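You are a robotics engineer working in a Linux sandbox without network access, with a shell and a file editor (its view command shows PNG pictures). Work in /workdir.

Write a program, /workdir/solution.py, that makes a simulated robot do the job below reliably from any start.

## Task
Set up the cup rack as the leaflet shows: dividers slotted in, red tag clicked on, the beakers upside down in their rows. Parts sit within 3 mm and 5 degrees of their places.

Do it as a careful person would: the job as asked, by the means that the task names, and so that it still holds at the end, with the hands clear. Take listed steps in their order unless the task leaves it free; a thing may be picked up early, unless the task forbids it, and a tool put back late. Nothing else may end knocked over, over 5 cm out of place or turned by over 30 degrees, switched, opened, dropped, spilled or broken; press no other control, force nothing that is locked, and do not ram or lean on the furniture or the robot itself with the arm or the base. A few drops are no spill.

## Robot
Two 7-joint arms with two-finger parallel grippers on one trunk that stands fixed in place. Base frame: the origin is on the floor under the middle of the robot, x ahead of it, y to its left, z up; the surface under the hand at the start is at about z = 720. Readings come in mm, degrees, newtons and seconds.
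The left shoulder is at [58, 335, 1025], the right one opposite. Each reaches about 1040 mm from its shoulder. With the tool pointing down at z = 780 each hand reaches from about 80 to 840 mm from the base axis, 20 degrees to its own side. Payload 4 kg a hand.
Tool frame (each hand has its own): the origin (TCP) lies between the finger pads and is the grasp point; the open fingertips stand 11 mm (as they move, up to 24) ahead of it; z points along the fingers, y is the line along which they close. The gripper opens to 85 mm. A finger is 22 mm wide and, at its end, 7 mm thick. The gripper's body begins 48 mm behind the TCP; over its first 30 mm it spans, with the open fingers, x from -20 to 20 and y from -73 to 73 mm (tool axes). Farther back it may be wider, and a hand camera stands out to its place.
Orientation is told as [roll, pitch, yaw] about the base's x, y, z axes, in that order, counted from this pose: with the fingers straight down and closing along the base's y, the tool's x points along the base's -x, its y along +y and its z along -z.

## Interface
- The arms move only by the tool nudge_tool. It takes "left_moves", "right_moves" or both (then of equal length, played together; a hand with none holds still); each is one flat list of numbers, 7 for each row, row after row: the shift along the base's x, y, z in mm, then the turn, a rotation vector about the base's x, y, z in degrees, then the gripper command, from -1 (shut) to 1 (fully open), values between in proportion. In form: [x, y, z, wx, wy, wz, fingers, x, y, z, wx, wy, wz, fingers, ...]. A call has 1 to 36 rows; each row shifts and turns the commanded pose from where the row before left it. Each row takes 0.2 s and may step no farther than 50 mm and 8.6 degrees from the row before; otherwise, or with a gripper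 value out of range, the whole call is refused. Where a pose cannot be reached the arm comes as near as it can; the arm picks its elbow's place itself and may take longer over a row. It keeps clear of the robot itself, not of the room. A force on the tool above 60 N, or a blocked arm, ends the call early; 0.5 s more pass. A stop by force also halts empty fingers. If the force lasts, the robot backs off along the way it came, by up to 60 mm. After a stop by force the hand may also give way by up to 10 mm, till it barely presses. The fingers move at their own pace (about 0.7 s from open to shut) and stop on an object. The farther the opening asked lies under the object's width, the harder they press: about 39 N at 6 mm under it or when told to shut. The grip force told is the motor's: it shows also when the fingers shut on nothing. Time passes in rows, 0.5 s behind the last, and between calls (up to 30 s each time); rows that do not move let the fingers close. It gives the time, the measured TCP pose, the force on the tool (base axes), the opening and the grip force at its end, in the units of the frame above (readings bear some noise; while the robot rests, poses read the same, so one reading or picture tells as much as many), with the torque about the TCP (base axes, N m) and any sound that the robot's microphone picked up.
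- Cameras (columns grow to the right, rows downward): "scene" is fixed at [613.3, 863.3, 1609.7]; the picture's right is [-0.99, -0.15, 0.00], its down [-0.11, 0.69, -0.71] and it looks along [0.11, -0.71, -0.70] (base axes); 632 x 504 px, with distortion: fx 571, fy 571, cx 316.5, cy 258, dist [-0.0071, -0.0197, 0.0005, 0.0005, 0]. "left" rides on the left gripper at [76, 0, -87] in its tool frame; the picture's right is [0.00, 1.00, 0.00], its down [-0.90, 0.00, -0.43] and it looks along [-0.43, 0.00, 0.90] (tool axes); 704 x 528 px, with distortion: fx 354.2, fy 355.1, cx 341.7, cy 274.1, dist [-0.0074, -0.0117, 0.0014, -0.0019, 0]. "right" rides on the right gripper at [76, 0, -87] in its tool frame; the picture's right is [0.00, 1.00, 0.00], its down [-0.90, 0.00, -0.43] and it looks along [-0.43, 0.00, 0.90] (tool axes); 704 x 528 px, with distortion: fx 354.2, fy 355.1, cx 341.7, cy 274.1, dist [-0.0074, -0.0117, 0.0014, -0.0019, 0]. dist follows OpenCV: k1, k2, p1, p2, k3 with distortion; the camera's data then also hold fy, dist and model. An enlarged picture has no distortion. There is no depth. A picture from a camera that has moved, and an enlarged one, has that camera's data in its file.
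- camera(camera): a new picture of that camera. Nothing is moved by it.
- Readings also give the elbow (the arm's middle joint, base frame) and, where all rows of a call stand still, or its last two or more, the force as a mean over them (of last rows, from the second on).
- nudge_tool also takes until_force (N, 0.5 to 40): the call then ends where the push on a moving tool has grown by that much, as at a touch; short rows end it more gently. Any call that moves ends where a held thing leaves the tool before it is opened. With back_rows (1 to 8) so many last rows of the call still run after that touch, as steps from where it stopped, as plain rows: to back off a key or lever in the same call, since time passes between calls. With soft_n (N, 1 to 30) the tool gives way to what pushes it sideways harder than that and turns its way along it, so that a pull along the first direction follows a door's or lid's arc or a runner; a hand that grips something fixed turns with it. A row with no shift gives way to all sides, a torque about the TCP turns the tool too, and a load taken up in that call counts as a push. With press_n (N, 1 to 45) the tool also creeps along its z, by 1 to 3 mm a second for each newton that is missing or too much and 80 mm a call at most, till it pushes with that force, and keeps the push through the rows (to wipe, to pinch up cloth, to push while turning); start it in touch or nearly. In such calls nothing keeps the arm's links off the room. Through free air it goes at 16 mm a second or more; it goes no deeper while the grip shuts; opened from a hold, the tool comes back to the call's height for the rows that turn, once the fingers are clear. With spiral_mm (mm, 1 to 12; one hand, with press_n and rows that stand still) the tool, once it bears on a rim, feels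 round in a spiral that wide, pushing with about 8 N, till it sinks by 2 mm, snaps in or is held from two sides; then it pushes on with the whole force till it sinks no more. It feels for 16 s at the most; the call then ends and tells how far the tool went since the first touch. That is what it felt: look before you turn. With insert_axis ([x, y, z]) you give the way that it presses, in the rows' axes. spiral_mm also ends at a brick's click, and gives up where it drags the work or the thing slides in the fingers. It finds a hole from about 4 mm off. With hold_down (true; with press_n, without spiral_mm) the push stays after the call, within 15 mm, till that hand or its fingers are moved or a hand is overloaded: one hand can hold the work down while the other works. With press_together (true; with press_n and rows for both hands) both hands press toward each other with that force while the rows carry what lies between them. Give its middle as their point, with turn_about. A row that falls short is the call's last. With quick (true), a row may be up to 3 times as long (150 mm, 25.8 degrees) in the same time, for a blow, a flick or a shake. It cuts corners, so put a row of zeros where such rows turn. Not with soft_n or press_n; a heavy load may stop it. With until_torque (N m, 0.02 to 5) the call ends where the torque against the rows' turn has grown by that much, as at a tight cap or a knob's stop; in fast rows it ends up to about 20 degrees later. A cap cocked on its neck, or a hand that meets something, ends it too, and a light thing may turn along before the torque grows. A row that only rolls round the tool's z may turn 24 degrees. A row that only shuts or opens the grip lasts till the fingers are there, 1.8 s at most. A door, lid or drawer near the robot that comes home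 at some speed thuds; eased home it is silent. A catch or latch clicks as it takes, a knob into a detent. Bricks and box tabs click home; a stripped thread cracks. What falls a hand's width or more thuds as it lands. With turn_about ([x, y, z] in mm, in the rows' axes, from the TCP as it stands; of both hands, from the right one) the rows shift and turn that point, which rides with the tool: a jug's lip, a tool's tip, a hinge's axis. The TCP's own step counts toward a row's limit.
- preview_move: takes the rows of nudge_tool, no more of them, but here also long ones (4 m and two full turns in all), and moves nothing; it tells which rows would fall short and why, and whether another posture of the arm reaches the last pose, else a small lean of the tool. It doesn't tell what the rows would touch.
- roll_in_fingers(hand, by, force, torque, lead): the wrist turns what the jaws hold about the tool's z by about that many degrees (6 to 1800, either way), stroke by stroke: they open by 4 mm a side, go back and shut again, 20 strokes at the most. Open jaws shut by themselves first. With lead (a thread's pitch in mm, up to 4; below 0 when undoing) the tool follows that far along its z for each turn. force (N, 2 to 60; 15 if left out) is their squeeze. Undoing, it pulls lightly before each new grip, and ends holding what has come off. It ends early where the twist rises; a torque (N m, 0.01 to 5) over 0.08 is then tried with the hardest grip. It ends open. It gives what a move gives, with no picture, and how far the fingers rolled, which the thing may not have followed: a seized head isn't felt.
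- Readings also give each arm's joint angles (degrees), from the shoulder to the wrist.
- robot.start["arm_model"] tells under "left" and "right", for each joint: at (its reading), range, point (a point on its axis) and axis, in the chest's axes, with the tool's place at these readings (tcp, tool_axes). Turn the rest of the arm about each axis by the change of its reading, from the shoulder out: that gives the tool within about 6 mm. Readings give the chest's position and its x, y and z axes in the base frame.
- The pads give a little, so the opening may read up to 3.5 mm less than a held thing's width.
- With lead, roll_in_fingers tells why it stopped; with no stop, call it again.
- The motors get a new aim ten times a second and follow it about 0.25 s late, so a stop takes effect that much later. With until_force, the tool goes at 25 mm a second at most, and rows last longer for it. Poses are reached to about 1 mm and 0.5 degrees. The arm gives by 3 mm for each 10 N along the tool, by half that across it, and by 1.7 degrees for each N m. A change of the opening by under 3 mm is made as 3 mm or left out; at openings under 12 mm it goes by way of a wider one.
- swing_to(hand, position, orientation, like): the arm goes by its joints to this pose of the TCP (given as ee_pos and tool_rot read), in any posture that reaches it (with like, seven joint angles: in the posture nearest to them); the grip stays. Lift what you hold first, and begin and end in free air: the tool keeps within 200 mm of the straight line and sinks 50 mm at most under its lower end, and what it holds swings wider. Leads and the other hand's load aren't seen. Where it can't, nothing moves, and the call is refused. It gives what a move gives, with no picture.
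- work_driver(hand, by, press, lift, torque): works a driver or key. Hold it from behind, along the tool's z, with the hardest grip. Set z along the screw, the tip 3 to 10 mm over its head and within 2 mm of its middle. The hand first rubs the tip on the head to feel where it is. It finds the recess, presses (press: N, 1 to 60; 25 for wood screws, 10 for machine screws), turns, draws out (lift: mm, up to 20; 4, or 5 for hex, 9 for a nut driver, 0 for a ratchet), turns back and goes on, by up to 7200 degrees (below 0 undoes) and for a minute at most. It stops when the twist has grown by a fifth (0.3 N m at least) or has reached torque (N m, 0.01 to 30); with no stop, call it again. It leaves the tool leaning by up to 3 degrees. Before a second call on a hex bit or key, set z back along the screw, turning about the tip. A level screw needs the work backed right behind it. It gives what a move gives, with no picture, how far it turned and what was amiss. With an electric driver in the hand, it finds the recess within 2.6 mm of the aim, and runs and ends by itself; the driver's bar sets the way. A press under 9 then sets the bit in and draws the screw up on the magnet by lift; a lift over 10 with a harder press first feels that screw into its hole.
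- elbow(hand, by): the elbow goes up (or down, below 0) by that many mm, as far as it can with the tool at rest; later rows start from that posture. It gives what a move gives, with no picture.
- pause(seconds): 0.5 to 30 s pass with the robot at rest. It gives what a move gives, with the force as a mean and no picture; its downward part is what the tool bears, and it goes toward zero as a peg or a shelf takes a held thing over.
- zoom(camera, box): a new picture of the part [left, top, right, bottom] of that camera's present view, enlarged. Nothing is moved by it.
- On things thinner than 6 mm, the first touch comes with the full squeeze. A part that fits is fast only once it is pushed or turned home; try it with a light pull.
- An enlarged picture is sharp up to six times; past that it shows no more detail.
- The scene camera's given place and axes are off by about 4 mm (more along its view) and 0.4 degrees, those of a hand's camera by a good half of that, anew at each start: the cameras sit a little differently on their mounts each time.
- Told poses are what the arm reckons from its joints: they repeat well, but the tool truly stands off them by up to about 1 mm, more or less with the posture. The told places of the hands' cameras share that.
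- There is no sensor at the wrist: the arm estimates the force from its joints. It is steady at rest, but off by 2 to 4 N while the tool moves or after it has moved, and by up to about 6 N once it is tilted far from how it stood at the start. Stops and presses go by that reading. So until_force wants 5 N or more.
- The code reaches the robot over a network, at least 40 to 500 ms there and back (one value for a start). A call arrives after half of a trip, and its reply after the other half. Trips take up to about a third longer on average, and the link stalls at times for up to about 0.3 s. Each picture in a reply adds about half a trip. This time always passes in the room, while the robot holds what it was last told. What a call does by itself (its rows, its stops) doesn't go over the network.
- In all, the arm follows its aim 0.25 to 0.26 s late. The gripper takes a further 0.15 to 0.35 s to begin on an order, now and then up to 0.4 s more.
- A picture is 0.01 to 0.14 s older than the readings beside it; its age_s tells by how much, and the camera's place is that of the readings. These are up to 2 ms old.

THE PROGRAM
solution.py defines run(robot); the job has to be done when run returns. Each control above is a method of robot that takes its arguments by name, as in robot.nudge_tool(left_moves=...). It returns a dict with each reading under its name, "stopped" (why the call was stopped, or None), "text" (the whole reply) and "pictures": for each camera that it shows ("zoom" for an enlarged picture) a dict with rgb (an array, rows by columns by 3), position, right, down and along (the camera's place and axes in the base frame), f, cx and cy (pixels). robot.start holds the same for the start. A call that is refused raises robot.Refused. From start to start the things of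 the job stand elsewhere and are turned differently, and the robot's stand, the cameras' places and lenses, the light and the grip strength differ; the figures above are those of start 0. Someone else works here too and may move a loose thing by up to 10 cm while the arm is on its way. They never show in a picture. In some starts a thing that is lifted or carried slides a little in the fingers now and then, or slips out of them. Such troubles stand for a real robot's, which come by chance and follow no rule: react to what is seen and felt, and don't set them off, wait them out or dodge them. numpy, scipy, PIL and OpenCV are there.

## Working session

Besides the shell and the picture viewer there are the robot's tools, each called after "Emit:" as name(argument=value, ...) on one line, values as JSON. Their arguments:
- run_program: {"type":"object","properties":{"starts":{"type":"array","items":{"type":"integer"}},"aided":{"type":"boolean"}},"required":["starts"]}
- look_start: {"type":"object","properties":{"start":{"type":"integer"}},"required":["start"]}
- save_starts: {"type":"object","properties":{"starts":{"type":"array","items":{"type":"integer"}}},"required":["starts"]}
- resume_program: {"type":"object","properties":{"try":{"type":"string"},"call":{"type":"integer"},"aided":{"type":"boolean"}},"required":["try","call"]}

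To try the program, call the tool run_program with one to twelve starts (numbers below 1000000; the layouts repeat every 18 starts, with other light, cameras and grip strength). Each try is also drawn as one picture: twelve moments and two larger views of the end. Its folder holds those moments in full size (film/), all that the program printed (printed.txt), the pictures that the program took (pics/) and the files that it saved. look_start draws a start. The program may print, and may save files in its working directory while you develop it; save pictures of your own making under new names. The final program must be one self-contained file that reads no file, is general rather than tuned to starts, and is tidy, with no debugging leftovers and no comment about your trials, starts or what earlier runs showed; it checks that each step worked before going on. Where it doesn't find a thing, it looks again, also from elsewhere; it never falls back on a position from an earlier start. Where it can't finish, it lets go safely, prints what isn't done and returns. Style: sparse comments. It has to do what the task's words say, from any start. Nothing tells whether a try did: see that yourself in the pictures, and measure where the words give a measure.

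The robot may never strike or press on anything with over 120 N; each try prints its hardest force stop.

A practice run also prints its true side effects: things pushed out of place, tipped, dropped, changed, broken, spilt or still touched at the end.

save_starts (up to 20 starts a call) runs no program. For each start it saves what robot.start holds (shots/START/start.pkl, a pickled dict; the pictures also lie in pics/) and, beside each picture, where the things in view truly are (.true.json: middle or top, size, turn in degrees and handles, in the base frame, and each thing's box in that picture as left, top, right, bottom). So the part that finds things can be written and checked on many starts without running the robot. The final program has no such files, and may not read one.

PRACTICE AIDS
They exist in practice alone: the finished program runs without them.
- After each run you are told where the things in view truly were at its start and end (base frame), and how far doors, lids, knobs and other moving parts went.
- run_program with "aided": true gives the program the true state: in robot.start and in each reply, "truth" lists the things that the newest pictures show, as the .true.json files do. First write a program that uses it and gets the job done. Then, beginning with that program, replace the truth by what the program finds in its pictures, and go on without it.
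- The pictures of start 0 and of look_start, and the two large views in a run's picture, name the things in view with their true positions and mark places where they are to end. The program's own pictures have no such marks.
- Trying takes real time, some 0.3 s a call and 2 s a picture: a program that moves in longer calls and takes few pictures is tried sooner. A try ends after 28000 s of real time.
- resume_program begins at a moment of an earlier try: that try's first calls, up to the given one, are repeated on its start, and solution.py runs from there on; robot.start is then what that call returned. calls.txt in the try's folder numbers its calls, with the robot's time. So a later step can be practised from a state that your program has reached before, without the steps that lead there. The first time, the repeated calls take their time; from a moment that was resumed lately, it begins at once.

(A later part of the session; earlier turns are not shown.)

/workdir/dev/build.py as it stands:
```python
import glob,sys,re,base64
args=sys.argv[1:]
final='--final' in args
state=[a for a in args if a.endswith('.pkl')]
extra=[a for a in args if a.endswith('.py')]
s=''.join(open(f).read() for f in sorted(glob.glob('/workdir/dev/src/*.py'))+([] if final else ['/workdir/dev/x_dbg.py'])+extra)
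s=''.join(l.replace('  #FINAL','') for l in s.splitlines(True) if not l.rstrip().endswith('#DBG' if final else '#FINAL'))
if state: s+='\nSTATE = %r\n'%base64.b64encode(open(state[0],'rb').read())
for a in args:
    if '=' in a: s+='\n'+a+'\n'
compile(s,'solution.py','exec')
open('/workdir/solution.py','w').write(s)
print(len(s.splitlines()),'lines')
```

View /workdir/runs/069_start457/film.png

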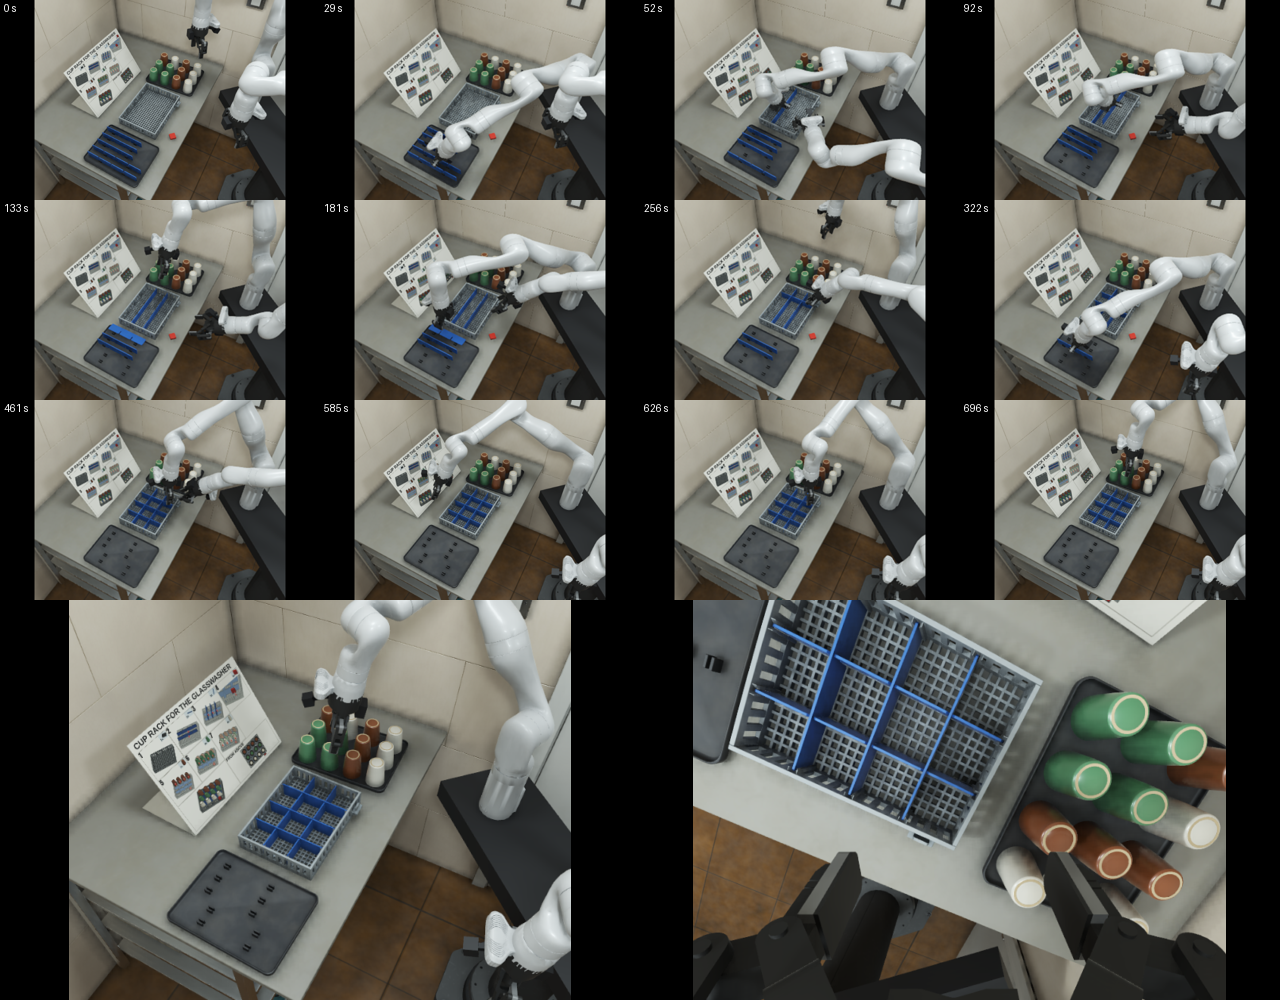

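```bash
cd /workdir && python3 dev/build.py --final && grep -n "DBG\|[^.]log(\|truth\|FINAL\|checkpoint\|pickle\|open(\|DROPS" solution.py; cp solution.py dev/solution_final_070.py; rm -rf dev/src_070; cp -r dev/src dev/src_070; python3 -B -c "import solution"; diff dev/solution_final_064.py solution.py
```

```text
2500 lines
1451a1452,1461
>     def refit_tray(self, view, kinds):
>         """Follows a tray that has been nudged, with its clips."""
>         world, old = self.world, self.world.trays[kinds]
>         screens = world.parts() + rack_solids(world.rack)
>         pose, share = fit_from_afar(lambda at: fit_tray(view, at, screens), old, (8, 8, 0, 0, 0, 3), 0.7)
>         if share > 0.7:
>             world.trays[kinds] = pose
>             if kinds == DIVIDERS:
>                 world.clips = [replace(clip, pose=pose @ inverse(old) @ clip.pose) for clip in world.clips]
> 
1851,1853c1861,1870
< def slides(world, part):
<     """For each direction, the shift along the ground after which a part can well be gripped."""
<     solids, core = world.solids(part), replace(part.solid(), half=np.maximum(part.half - 4, 0.01)).skin(5)
---
> def accessible(arms, part, solids, neighbours):
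>     """Whether there is a roomy hold within reach."""
>     grips = ((part.pose @ hold.pose, hold.opening + 8) for hold in any_holds(part, solids, neighbours, (3, 10), (0, -30, 30)))
>     return any(any(in_reach(arm, [tool]) for arm in arms) and tightness(tool, opening, solids) < 2.5 for tool, opening in grips)
> 
> 
> def slides(world, arms, part):
>     """For each direction, a shift along the ground and its cost, which is nil if the part can then well be gripped."""
>     play = 8 if part.kind in DIVIDERS else 4
>     solids, core = world.solids(part), replace(part.solid(), half=np.maximum(part.half - play, 0.01)).skin(5)
1859c1876
<         shifts = []
---
>         possible, useful = [], []
1863c1880
<             if len(shifts) == 2 or world.afield(moved.place) > max(35, world.afield(part.place)) or clearance(swept, solids).min() < room:
---
>             if len(useful) == 2 or world.afield(moved.place) > max(35, world.afield(part.place)) or clearance(swept, solids).min() < room:
1865,1867c1882,1885
<             if any(tightness(moved.pose @ h.pose, h.opening + 8, solids) < 2.5 for h in any_holds(moved, solids, world.parts(part), (3, 10), [0])):
<                 shifts.append(far * way)
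<         yield from shifts[-1:]
---
>             possible.append((far * way, 10))
>             if accessible(arms, moved, solids, world.parts(part)):
>                 useful.append((far * way, 0))
>         yield from useful[-1:] or possible[:3][-1:]
1873c1891
<     for shift in slides(world, part):
---
>     for shift, effort in slides(world, arms, part):
1875c1893
<         effort = (1.5 * np.linalg.norm(shift) + shift @ unit(part.place * [1, 1, 0])) / 40
---
>         effort += (1.5 * np.linalg.norm(shift) + shift @ unit(part.place * [1, 1, 0])) / 40
1877c1895
<         for ahead, towards, tilt in itertools.product((0, 0.4), range(0, 360, 45), (0, 20)):
---
>         for ahead, turn, tilt in itertools.product((-0.6, 0, 0.4), range(0, 360, 45), (0, 20)):
1880c1898,1899
<             touch = pinch((*spot[:2], near[:, 2].max(initial=TABLE) + 11 * np.sin(np.radians(tilt))), towards, tilt, 0)
---
>             tip = (*spot[:2], near[:, 2].max(initial=TABLE) + 11 * np.sin(np.radians(tilt)))
>             touch = pinch(tip, heading(shift) + turn, tilt, 0)
2423c2442,2445
<         self.note(self.look_down(self.stores[kinds]), kinds)
---
>         store = self.look_down(self.stores[kinds])
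>         if store and kinds in self.world.trays:
>             self.refit_tray(store, kinds)
>         self.note(store, kinds)
```

Emit:
run_program(starts=[1017,1018,1019,1020,1021,1022,1023,1024,1025,1026])

```text
start 1017: the program ran to its end; ended at 692 s after 376 calls; force stops 0; side effects: none; picture: runs/070_start1017/film.png
truly, at the start (base frame, mm): cup rack middle [682.0, -116.0, 747.0], turned -90.0 degrees; long divider middle [723.0, 253.0, 747.0], turned -178.0 degrees; long divider middle [725.0, 215.0, 747.0], turned -178.0 degrees; short divider middle [762.0, 176.0, 747.0], turned -178.0 degrees; short divider middle [764.0, 136.0, 747.0], turned -178.0 degrees; short divider middle [765.0, 96.0, 747.0], turned -178.0 degrees; espresso beaker middle [617.0, -406.0, 763.0], turned 0.0 degrees; espresso beaker middle [617.0, -332.0, 763.0], turned 0.0 degrees; espresso beaker middle [763.0, -480.0, 763.0], turned 0.0 degrees; espresso beaker middle [617.0, -480.0, 763.0], turned 0.0 degrees; espresso beaker middle [836.0, -406.0, 763.0], turned 0.0 degrees; espresso beaker middle [836.0, -332.0, 763.0], turned 0.0 degrees; espresso beaker middle [763.0, -406.0, 763.0], turned 0.0 degrees; espresso beaker middle [763.0, -332.0, 763.0], turned 0.0 degrees; espresso beaker middle [690.0, -406.0, 763.0], turned 0.0 degrees; espresso beaker middle [690.0, -332.0, 763.0], turned 0.0 degrees
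truly, at the end (base frame, mm): cup rack middle [680.0, -115.0, 747.0], turned -90.0 degrees; long divider middle [655.0, -115.0, 749.0], turned 90.0 degrees; long divider middle [724.0, -115.0, 749.0], turned 90.0 degrees; short divider middle [689.0, -47.0, 749.0], turned -180.0 degrees; short divider middle [689.0, -116.0, 749.0], turned -180.0 degrees; short divider middle [689.0, -185.0, 749.0], turned -180.0 degrees; espresso beaker middle [620.0, -80.0, 765.0], turned 45.0 degrees; espresso beaker middle [620.0, -12.0, 765.0], turned 30.0 degrees; espresso beaker middle [620.0, -219.0, 765.0], turned -15.0 degrees; espresso beaker middle [620.0, -150.0, 765.0], turned 45.0 degrees; espresso beaker middle [690.0, -219.0, 765.0], turned 61.0 degrees; espresso beaker middle [689.0, -150.0, 765.0], turned 31.0 degrees; espresso beaker middle [689.0, -11.0, 765.0], turned 45.0 degrees; espresso beaker middle [690.0, -81.0, 765.0], turned 30.0 degrees; espresso beaker middle [758.0, -11.0, 765.0], turned 31.0 degrees; espresso beaker middle [758.0, -81.0, 765.0], turned 31.0 degrees
the rack is set up

start 1018: the program ran to its end; ended at 768 s after 392 calls; force stops 0; side effects: none; picture: runs/070_start1018/film.png
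truly, at the start (base frame, mm): cup rack middle [717.0, -116.0, 747.0], turned -90.0 degrees; long divider middle [731.0, 269.0, 747.0], turned 179.0 degrees; long divider middle [731.0, 231.0, 747.0], turned 179.0 degrees; short divider middle [766.0, 190.0, 747.0], turned 179.0 degrees; short divider middle [766.0, 150.0, 747.0], turned 179.0 degrees; short divider middle [765.0, 110.0, 747.0], turned 179.0 degrees; espresso beaker middle [617.0, -406.0, 763.0], turned 0.0 degrees; espresso beaker middle [617.0, -332.0, 763.0], turned 0.0 degrees; espresso beaker middle [763.0, -480.0, 763.0], turned 0.0 degrees; espresso beaker middle [617.0, -480.0, 763.0], turned 0.0 degrees; espresso beaker middle [836.0, -406.0, 763.0], turned 0.0 degrees; espresso beaker middle [836.0, -332.0, 763.0], turned 0.0 degrees; espresso beaker middle [763.0, -406.0, 763.0], turned 0.0 degrees; espresso beaker middle [763.0, -332.0, 763.0], turned 0.0 degrees; espresso beaker middle [690.0, -406.0, 763.0], turned 0.0 degrees; espresso beaker middle [690.0, -332.0, 763.0], turned 0.0 degrees
truly, at the end (base frame, mm): cup rack middle [716.0, -116.0, 747.0], turned -90.0 degrees; long divider middle [690.0, -116.0, 749.0], turned 90.0 degrees; long divider middle [759.0, -116.0, 749.0], turned -90.0 degrees; short divider middle [725.0, -47.0, 749.0], turned 180.0 degrees; short divider middle [724.0, -117.0, 749.0], turned 180.0 degrees; short divider middle [725.0, -184.0, 749.0], turned 180.0 degrees; espresso beaker middle [657.0, -150.0, 765.0], turned 45.0 degrees; espresso beaker middle [655.0, -13.0, 765.0], turned 30.0 degrees; espresso beaker middle [656.0, -82.0, 765.0], turned 45.0 degrees; espresso beaker middle [656.0, -220.0, 765.0], turned 0.0 degrees; espresso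 beaker middle [724.0, -219.0, 765.0], turned 0.0 degrees; espresso beaker middle [725.0, -151.0, 765.0], turned 31.0 degrees; espresso beaker middle [725.0, -82.0, 765.0], turned 30.0 degrees; espresso beaker middle [725.0, -13.0, 765.0], turned 34.0 degrees; espresso beaker middle [793.0, -152.0, 765.0], turned 31.0 degrees; espresso beaker middle [793.0, -13.0, 765.0], turned 30.0 degrees
green beaker 1: it is not where it was taken to be
the rack is set up

start 1019: the program ran to its end; ended at 934 s after 453 calls; force stops 0; side effects: none; picture: runs/070_start1019/film.png
truly, at the start (base frame, mm): cup rack middle [717.0, -116.0, 747.0], turned -90.0 degrees; long divider middle [727.0, 256.0, 747.0], turned 180.0 degrees; long divider middle [727.0, 218.0, 747.0], turned 180.0 degrees; short divider middle [763.0, 178.0, 747.0], turned 180.0 degrees; short divider middle [763.0, 138.0, 747.0], turned 180.0 degrees; short divider middle [763.0, 98.0, 747.0], turned 180.0 degrees; espresso beaker middle [617.0, -406.0, 763.0], turned 0.0 degrees; espresso beaker middle [617.0, -332.0, 763.0], turned 0.0 degrees; espresso beaker middle [763.0, -480.0, 763.0], turned 0.0 degrees; espresso beaker middle [617.0, -480.0, 763.0], turned 0.0 degrees; espresso beaker middle [836.0, -406.0, 763.0], turned 0.0 degrees; espresso beaker middle [836.0, -332.0, 763.0], turned 0.0 degrees; espresso beaker middle [763.0, -406.0, 763.0], turned 0.0 degrees; espresso beaker middle [763.0, -332.0, 763.0], turned 0.0 degrees; espresso beaker middle [690.0, -406.0, 763.0], turned 0.0 degrees; espresso beaker middle [690.0, -332.0, 763.0], turned 0.0 degrees
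truly, at the end (base frame, mm): cup rack middle [716.0, -116.0, 747.0], turned -90.0 degrees; long divider middle [690.0, -116.0, 749.0], turned 90.0 degrees; long divider middle [759.0, -116.0, 749.0], turned 90.0 degrees; short divider middle [725.0, -47.0, 749.0], turned -180.0 degrees; short divider middle [725.0, -116.0, 749.0], turned -180.0 degrees; short divider middle [724.0, -185.0, 749.0], turned -180.0 degrees; espresso beaker middle [655.0, -13.0, 765.0], turned 30.0 degrees; espresso beaker middle [656.0, -81.0, 765.0], turned 30.0 degrees; espresso beaker middle [657.0, -219.0, 765.0], turned -116.0 degrees; espresso beaker middle [656.0, -151.0, 765.0], turned 45.0 degrees; espresso beaker middle [726.0, -218.0, 765.0], turned 60.0 degrees; espresso beaker middle [724.0, -151.0, 765.0], turned 30.0 degrees; espresso beaker middle [724.0, -11.0, 765.0], turned 45.0 degrees; espresso beaker middle [725.0, -82.0, 765.0], turned 30.0 degrees; espresso beaker middle [794.0, -151.0, 765.0], turned 30.0 degrees; espresso beaker middle [793.0, -82.0, 765.0], turned 31.0 degrees
white beaker 4: the right hand did not arrive (stopped in row 1 (right hand): the held thing left the tool; the commanded pose is now the measured one)
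the rack is set up

start 1020: the program ran to its end; ended at 772 s after 413 calls; force stops 0; side effects: none; picture: runs/070_start1020/film.png
truly, at the start (base frame, mm): 
truly, at the end (base frame, mm): cup rack middle [713.0, -16.0, 747.0], turned -91.0 degrees; long divider middle [687.0, -16.0, 749.0], turned 89.0 degrees; long divider middle [755.0, -16.0, 749.0], turned 89.0 degrees; short divider middle [722.0, 52.0, 749.0], turned 179.0 degrees; short divider middle [721.0, -17.0, 749.0], turned 179.0 degrees; short divider middle [720.0, -85.0, 749.0], turned 179.0 degrees; espresso beaker middle [652.0, -50.0, 765.0], turned 27.0 degrees; espresso beaker middle [652.0, 19.0, 765.0], turned 28.0 degrees; espresso beaker middle [653.0, 89.0, 765.0], turned 27.0 degrees; espresso beaker middle [652.0, -117.0, 765.0], turned 28.0 degrees; espresso beaker middle [723.0, 88.0, 765.0], turned 28.0 degrees; espresso beaker middle [720.0, -120.0, 765.0], turned 43.0 degrees; espresso beaker middle [722.0, -49.0, 765.0], turned 14.0 degrees; espresso beaker middle [721.0, 19.0, 765.0], turned 28.0 degrees; espresso beaker middle [790.0, -50.0, 765.0], turned 27.0 degrees; espresso beaker middle [790.0, 18.0, 765.0], turned 43.0 degrees
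red tag: the fingers did not close on it
the rack is set up

start 1021: the program ran to its end; ended at 850 s after 453 calls; force stops 0; side effects: none; picture: runs/070_start1021/film.png
truly, at the start (base frame, mm): 
truly, at the end (base frame, mm): cup rack middle [676.0, -3.0, 747.0], turned -89.0 degrees; long divider middle [650.0, -3.0, 749.0], turned 92.0 degrees; long divider middle [719.0, -2.0, 749.0], turned 92.0 degrees; short divider middle [682.0, 66.0, 749.0], turned -179.0 degrees; short divider middle [684.0, -3.0, 749.0], turned -178.0 degrees; short divider middle [686.0, -72.0, 749.0], turned -178.0 degrees; espresso beaker middle [617.0, -38.0, 765.0], turned 37.0 degrees; espresso beaker middle [613.0, 99.0, 765.0], turned 22.0 degrees; espresso beaker middle [615.0, 30.0, 765.0], turned 37.0 degrees; espresso beaker middle [619.0, -108.0, 765.0], turned 38.0 degrees; espresso beaker middle [688.0, -106.0, 765.0], turned 67.0 degrees; espresso beaker middle [686.0, -37.0, 765.0], turned 38.0 degrees; espresso beaker middle [683.0, 100.0, 765.0], turned 57.0 degrees; espresso beaker middle [685.0, 32.0, 765.0], turned 38.0 degrees; espresso beaker middle [750.0, 102.0, 765.0], turned 22.0 degrees; espresso beaker middle [753.0, 34.0, 765.0], turned 22.0 degrees
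back long divider: the left hand did not arrive (stopped in row 16 (left hand): the held thing left the tool; the commanded pose is now the measured one)
green beaker 1: the right hand did not arrive (stopped in row 4 (right hand): the held thing left the tool; the commanded pose is now the measured one)
the rack is set up

start 1022: the program ran to its end; ended at 858 s after 452 calls; force stops 0; side effects: none; picture: runs/070_start1022/film.png
truly, at the start (base frame, mm): cup rack middle [713.0, -55.0, 747.0], turned -91.0 degrees; long divider middle [727.0, 306.0, 747.0], turned 180.0 degrees; long divider middle [727.0, 268.0, 747.0], turned 180.0 degrees; short divider middle [763.0, 228.0, 747.0], turned 180.0 degrees; short divider middle [763.0, 188.0, 747.0], turned 180.0 degrees; short divider middle [763.0, 148.0, 747.0], turned 180.0 degrees; espresso beaker middle [617.0, -356.0, 763.0], turned 0.0 degrees; espresso beaker middle [617.0, -282.0, 763.0], turned 0.0 degrees; espresso beaker middle [763.0, -430.0, 763.0], turned 0.0 degrees; espresso beaker middle [617.0, -430.0, 763.0], turned 0.0 degrees; espresso beaker middle [836.0, -356.0, 763.0], turned 0.0 degrees; espresso beaker middle [836.0, -282.0, 763.0], turned 0.0 degrees; espresso beaker middle [763.0, -356.0, 763.0], turned 0.0 degrees; espresso beaker middle [763.0, -282.0, 763.0], turned 0.0 degrees; espresso beaker middle [690.0, -356.0, 763.0], turned 0.0 degrees; espresso beaker middle [690.0, -282.0, 763.0], turned 0.0 degrees
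truly, at the end (base frame, mm): cup rack middle [712.0, -54.0, 747.0], turned -91.0 degrees; long divider middle [686.0, -53.0, 749.0], turned 89.0 degrees; long divider middle [755.0, -54.0, 749.0], turned 89.0 degrees; short divider middle [721.0, 15.0, 749.0], turned 179.0 degrees; short divider middle [720.0, -53.0, 749.0], turned 179.0 degrees; short divider middle [719.0, -123.0, 749.0], turned 179.0 degrees; espresso beaker middle [653.0, 50.0, 765.0], turned 30.0 degrees; espresso beaker middle [652.0, -17.0, 765.0], turned 29.0 degrees; espresso beaker middle [650.0, -155.0, 765.0], turned 29.0 degrees; espresso beaker middle [651.0, -86.0, 765.0], turned 43.0 degrees; espresso beaker middle [718.0, -156.0, 765.0], turned 59.0 degrees; espresso beaker middle [720.0, -88.0, 765.0], turned 29.0 degrees; espresso beaker middle [723.0, 50.0, 765.0], turned 45.0 degrees; espresso beaker middle [721.0, -19.0, 765.0], turned 29.0 degrees; espresso beaker middle [792.0, 49.0, 765.0], turned 34.0 degrees; espresso beaker middle [789.0, -89.0, 765.0], turned 29.0 degrees
left short divider: the left hand did not arrive (stopped in row 5 (left hand): the held thing left the tool; the commanded pose is now the measured one)
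red tag: the fingers did not close on it
the rack is set up

start 1023: the program ran to its end; ended at 974 s after 449 calls; force stops 0; side effects: none; picture: runs/070_start1023/film.png
truly, at the start (base frame, mm): 
truly, at the end (base frame, mm): cup rack middle [559.0, -446.0, 747.0], turned -137.0 degrees; long divider middle [541.0, -427.0, 749.0], turned 44.0 degrees; long divider middle [589.0, -477.0, 749.0], turned 44.0 degrees; short divider middle [615.0, -405.0, 749.0], turned 133.0 degrees; short divider middle [565.0, -452.0, 749.0], turned 133.0 degrees; short divider middle [515.0, -500.0, 749.0], turned 134.0 degrees; espresso beaker middle [493.0, -426.0, 765.0], turned -7.0 degrees; espresso beaker middle [541.0, -379.0, 765.0], turned -23.0 degrees; espresso beaker middle [591.0, -330.0, 765.0], turned -23.0 degrees; espresso beaker middle [442.0, -474.0, 765.0], turned -8.0 degrees; espresso beaker middle [640.0, -381.0, 765.0], turned -9.0 degrees; espresso beaker middle [590.0, -429.0, 765.0], turned -8.0 degrees; espresso beaker middle [540.0, -477.0, 765.0], turned -7.0 degrees; espresso beaker middle [489.0, -524.0, 765.0], turned 5.0 degrees; espresso beaker middle [587.0, -526.0, 765.0], turned -24.0 degrees; espresso beaker middle [637.0, -480.0, 765.0], turned -8.0 degrees
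green beaker 1: it is not where it was taken to be
green beaker 1: the right hand did not arrive (stopped in row 4 (right hand): the held thing left the tool; the commanded pose is now the measured one)
the rack is set up

start 1024: the program ran to its end; ended at 832 s after 412 calls; force stops 0; side effects: none; picture: runs/070_start1024/film.png
truly, at the start (base frame, mm): 
truly, at the end (base frame, mm): cup rack middle [716.0, -65.0, 747.0], turned -90.0 degrees; long divider middle [689.0, -65.0, 749.0], turned 90.0 degrees; long divider middle [758.0, -65.0, 749.0], turned 90.0 degrees; short divider middle [724.0, 4.0, 749.0], turned 180.0 degrees; short divider middle [723.0, -65.0, 749.0], turned 180.0 degrees; short divider middle [724.0, -135.0, 749.0], turned -180.0 degrees; espresso beaker middle [655.0, -99.0, 765.0], turned 29.0 degrees; espresso beaker middle [655.0, -30.0, 765.0], turned 29.0 degrees; espresso beaker middle [655.0, 38.0, 765.0], turned 29.0 degrees; espresso beaker middle [655.0, -169.0, 765.0], turned 44.0 degrees; espresso beaker middle [724.0, 39.0, 765.0], turned 44.0 degrees; espresso beaker middle [725.0, -168.0, 765.0], turned 44.0 degrees; espresso beaker middle [723.0, -31.0, 765.0], turned 40.0 degrees; espresso beaker middle [724.0, -100.0, 765.0], turned 13.0 degrees; espresso beaker middle [793.0, -31.0, 765.0], turned 29.0 degrees; espresso beaker middle [793.0, -101.0, 765.0], turned 29.0 degrees
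the rack is set up

start 1025: the program ran to its end; ended at 712 s after 387 calls; force stops 0; side effects: none; picture: runs/070_start1025/film.png
truly, at the start (base frame, mm): cup rack middle [717.0, -116.0, 747.0], turned -90.0 degrees; long divider middle [744.0, 254.0, 747.0], turned 168.0 degrees; long divider middle [736.0, 217.0, 747.0], turned 168.0 degrees; short divider middle [763.0, 171.0, 747.0], turned 168.0 degrees; short divider middle [755.0, 131.0, 747.0], turned 168.0 degrees; short divider middle [746.0, 92.0, 747.0], turned 168.0 degrees; espresso beaker middle [617.0, -406.0, 763.0], turned 0.0 degrees; espresso beaker middle [617.0, -332.0, 763.0], turned 0.0 degrees; espresso beaker middle [763.0, -480.0, 763.0], turned 0.0 degrees; espresso beaker middle [617.0, -480.0, 763.0], turned 0.0 degrees; espresso beaker middle [836.0, -406.0, 763.0], turned 0.0 degrees; espresso beaker middle [836.0, -332.0, 763.0], turned 0.0 degrees; espresso beaker middle [763.0, -406.0, 763.0], turned 0.0 degrees; espresso beaker middle [763.0, -332.0, 763.0], turned 0.0 degrees; espresso beaker middle [690.0, -406.0, 763.0], turned 0.0 degrees; espresso beaker middle [690.0, -332.0, 763.0], turned 0.0 degrees
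truly, at the end (base frame, mm): cup rack middle [717.0, -116.0, 747.0], turned -90.0 degrees; long divider middle [691.0, -115.0, 749.0], turned 90.0 degrees; long divider middle [760.0, -115.0, 749.0], turned 90.0 degrees; short divider middle [726.0, -46.0, 749.0], turned -180.0 degrees; short divider middle [726.0, -116.0, 749.0], turned -180.0 degrees; short divider middle [726.0, -185.0, 749.0], turned 180.0 degrees; espresso beaker middle [657.0, -81.0, 765.0], turned 30.0 degrees; espresso beaker middle [657.0, -220.0, 765.0], turned 0.0 degrees; espresso beaker middle [725.0, -219.0, 765.0], turned 60.0 degrees; espresso beaker middle [726.0, -12.0, 765.0], turned 45.0 degrees; espresso beaker middle [794.0, -10.0, 765.0], turned 31.0 degrees; espresso beaker middle [794.0, -149.0, 765.0], turned 30.0 degrees; espresso beaker middle [794.0, -81.0, 765.0], turned 45.0 degrees; espresso beaker middle [795.0, -219.0, 765.0], turned 60.0 degrees; colour tag middle [609.0, -216.0, 769.0], turned 91.0 degrees; draining tray middle [727.0, -406.0, 727.0], turned -90.0 degrees
the rack is set up

start 1026: the program ran to its end; ended at 736 s after 405 calls; force stops 0; side effects: none; picture: runs/070_start1026/film.png
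truly, at the start (base frame, mm): 
truly, at the end (base frame, mm): cup rack middle [716.0, 34.0, 747.0], turned -90.0 degrees; long divider middle [690.0, 34.0, 749.0], turned 90.0 degrees; long divider middle [759.0, 34.0, 749.0], turned 90.0 degrees; short divider middle [724.0, 103.0, 749.0], turned 180.0 degrees; short divider middle [724.0, 35.0, 749.0], turned 180.0 degrees; short divider middle [725.0, -34.0, 749.0], turned 180.0 degrees; espresso beaker middle [657.0, 68.0, 765.0], turned 31.0 degrees; espresso beaker middle [655.0, 0.0, 765.0], turned 16.0 degrees; espresso beaker middle [655.0, 138.0, 765.0], turned 31.0 degrees; espresso beaker middle [656.0, -69.0, 765.0], turned 46.0 degrees; espresso beaker middle [725.0, 138.0, 765.0], turned 16.0 degrees; espresso beaker middle [725.0, 69.0, 765.0], turned 16.0 degrees; espresso beaker middle [725.0, -69.0, 765.0], turned 46.0 degrees; espresso beaker middle [724.0, 1.0, 765.0], turned 31.0 degrees; espresso beaker middle [794.0, -1.0, 765.0], turned 30.0 degrees; espresso beaker middle [794.0, 69.0, 765.0], turned 16.0 degrees
the rack is set up
```

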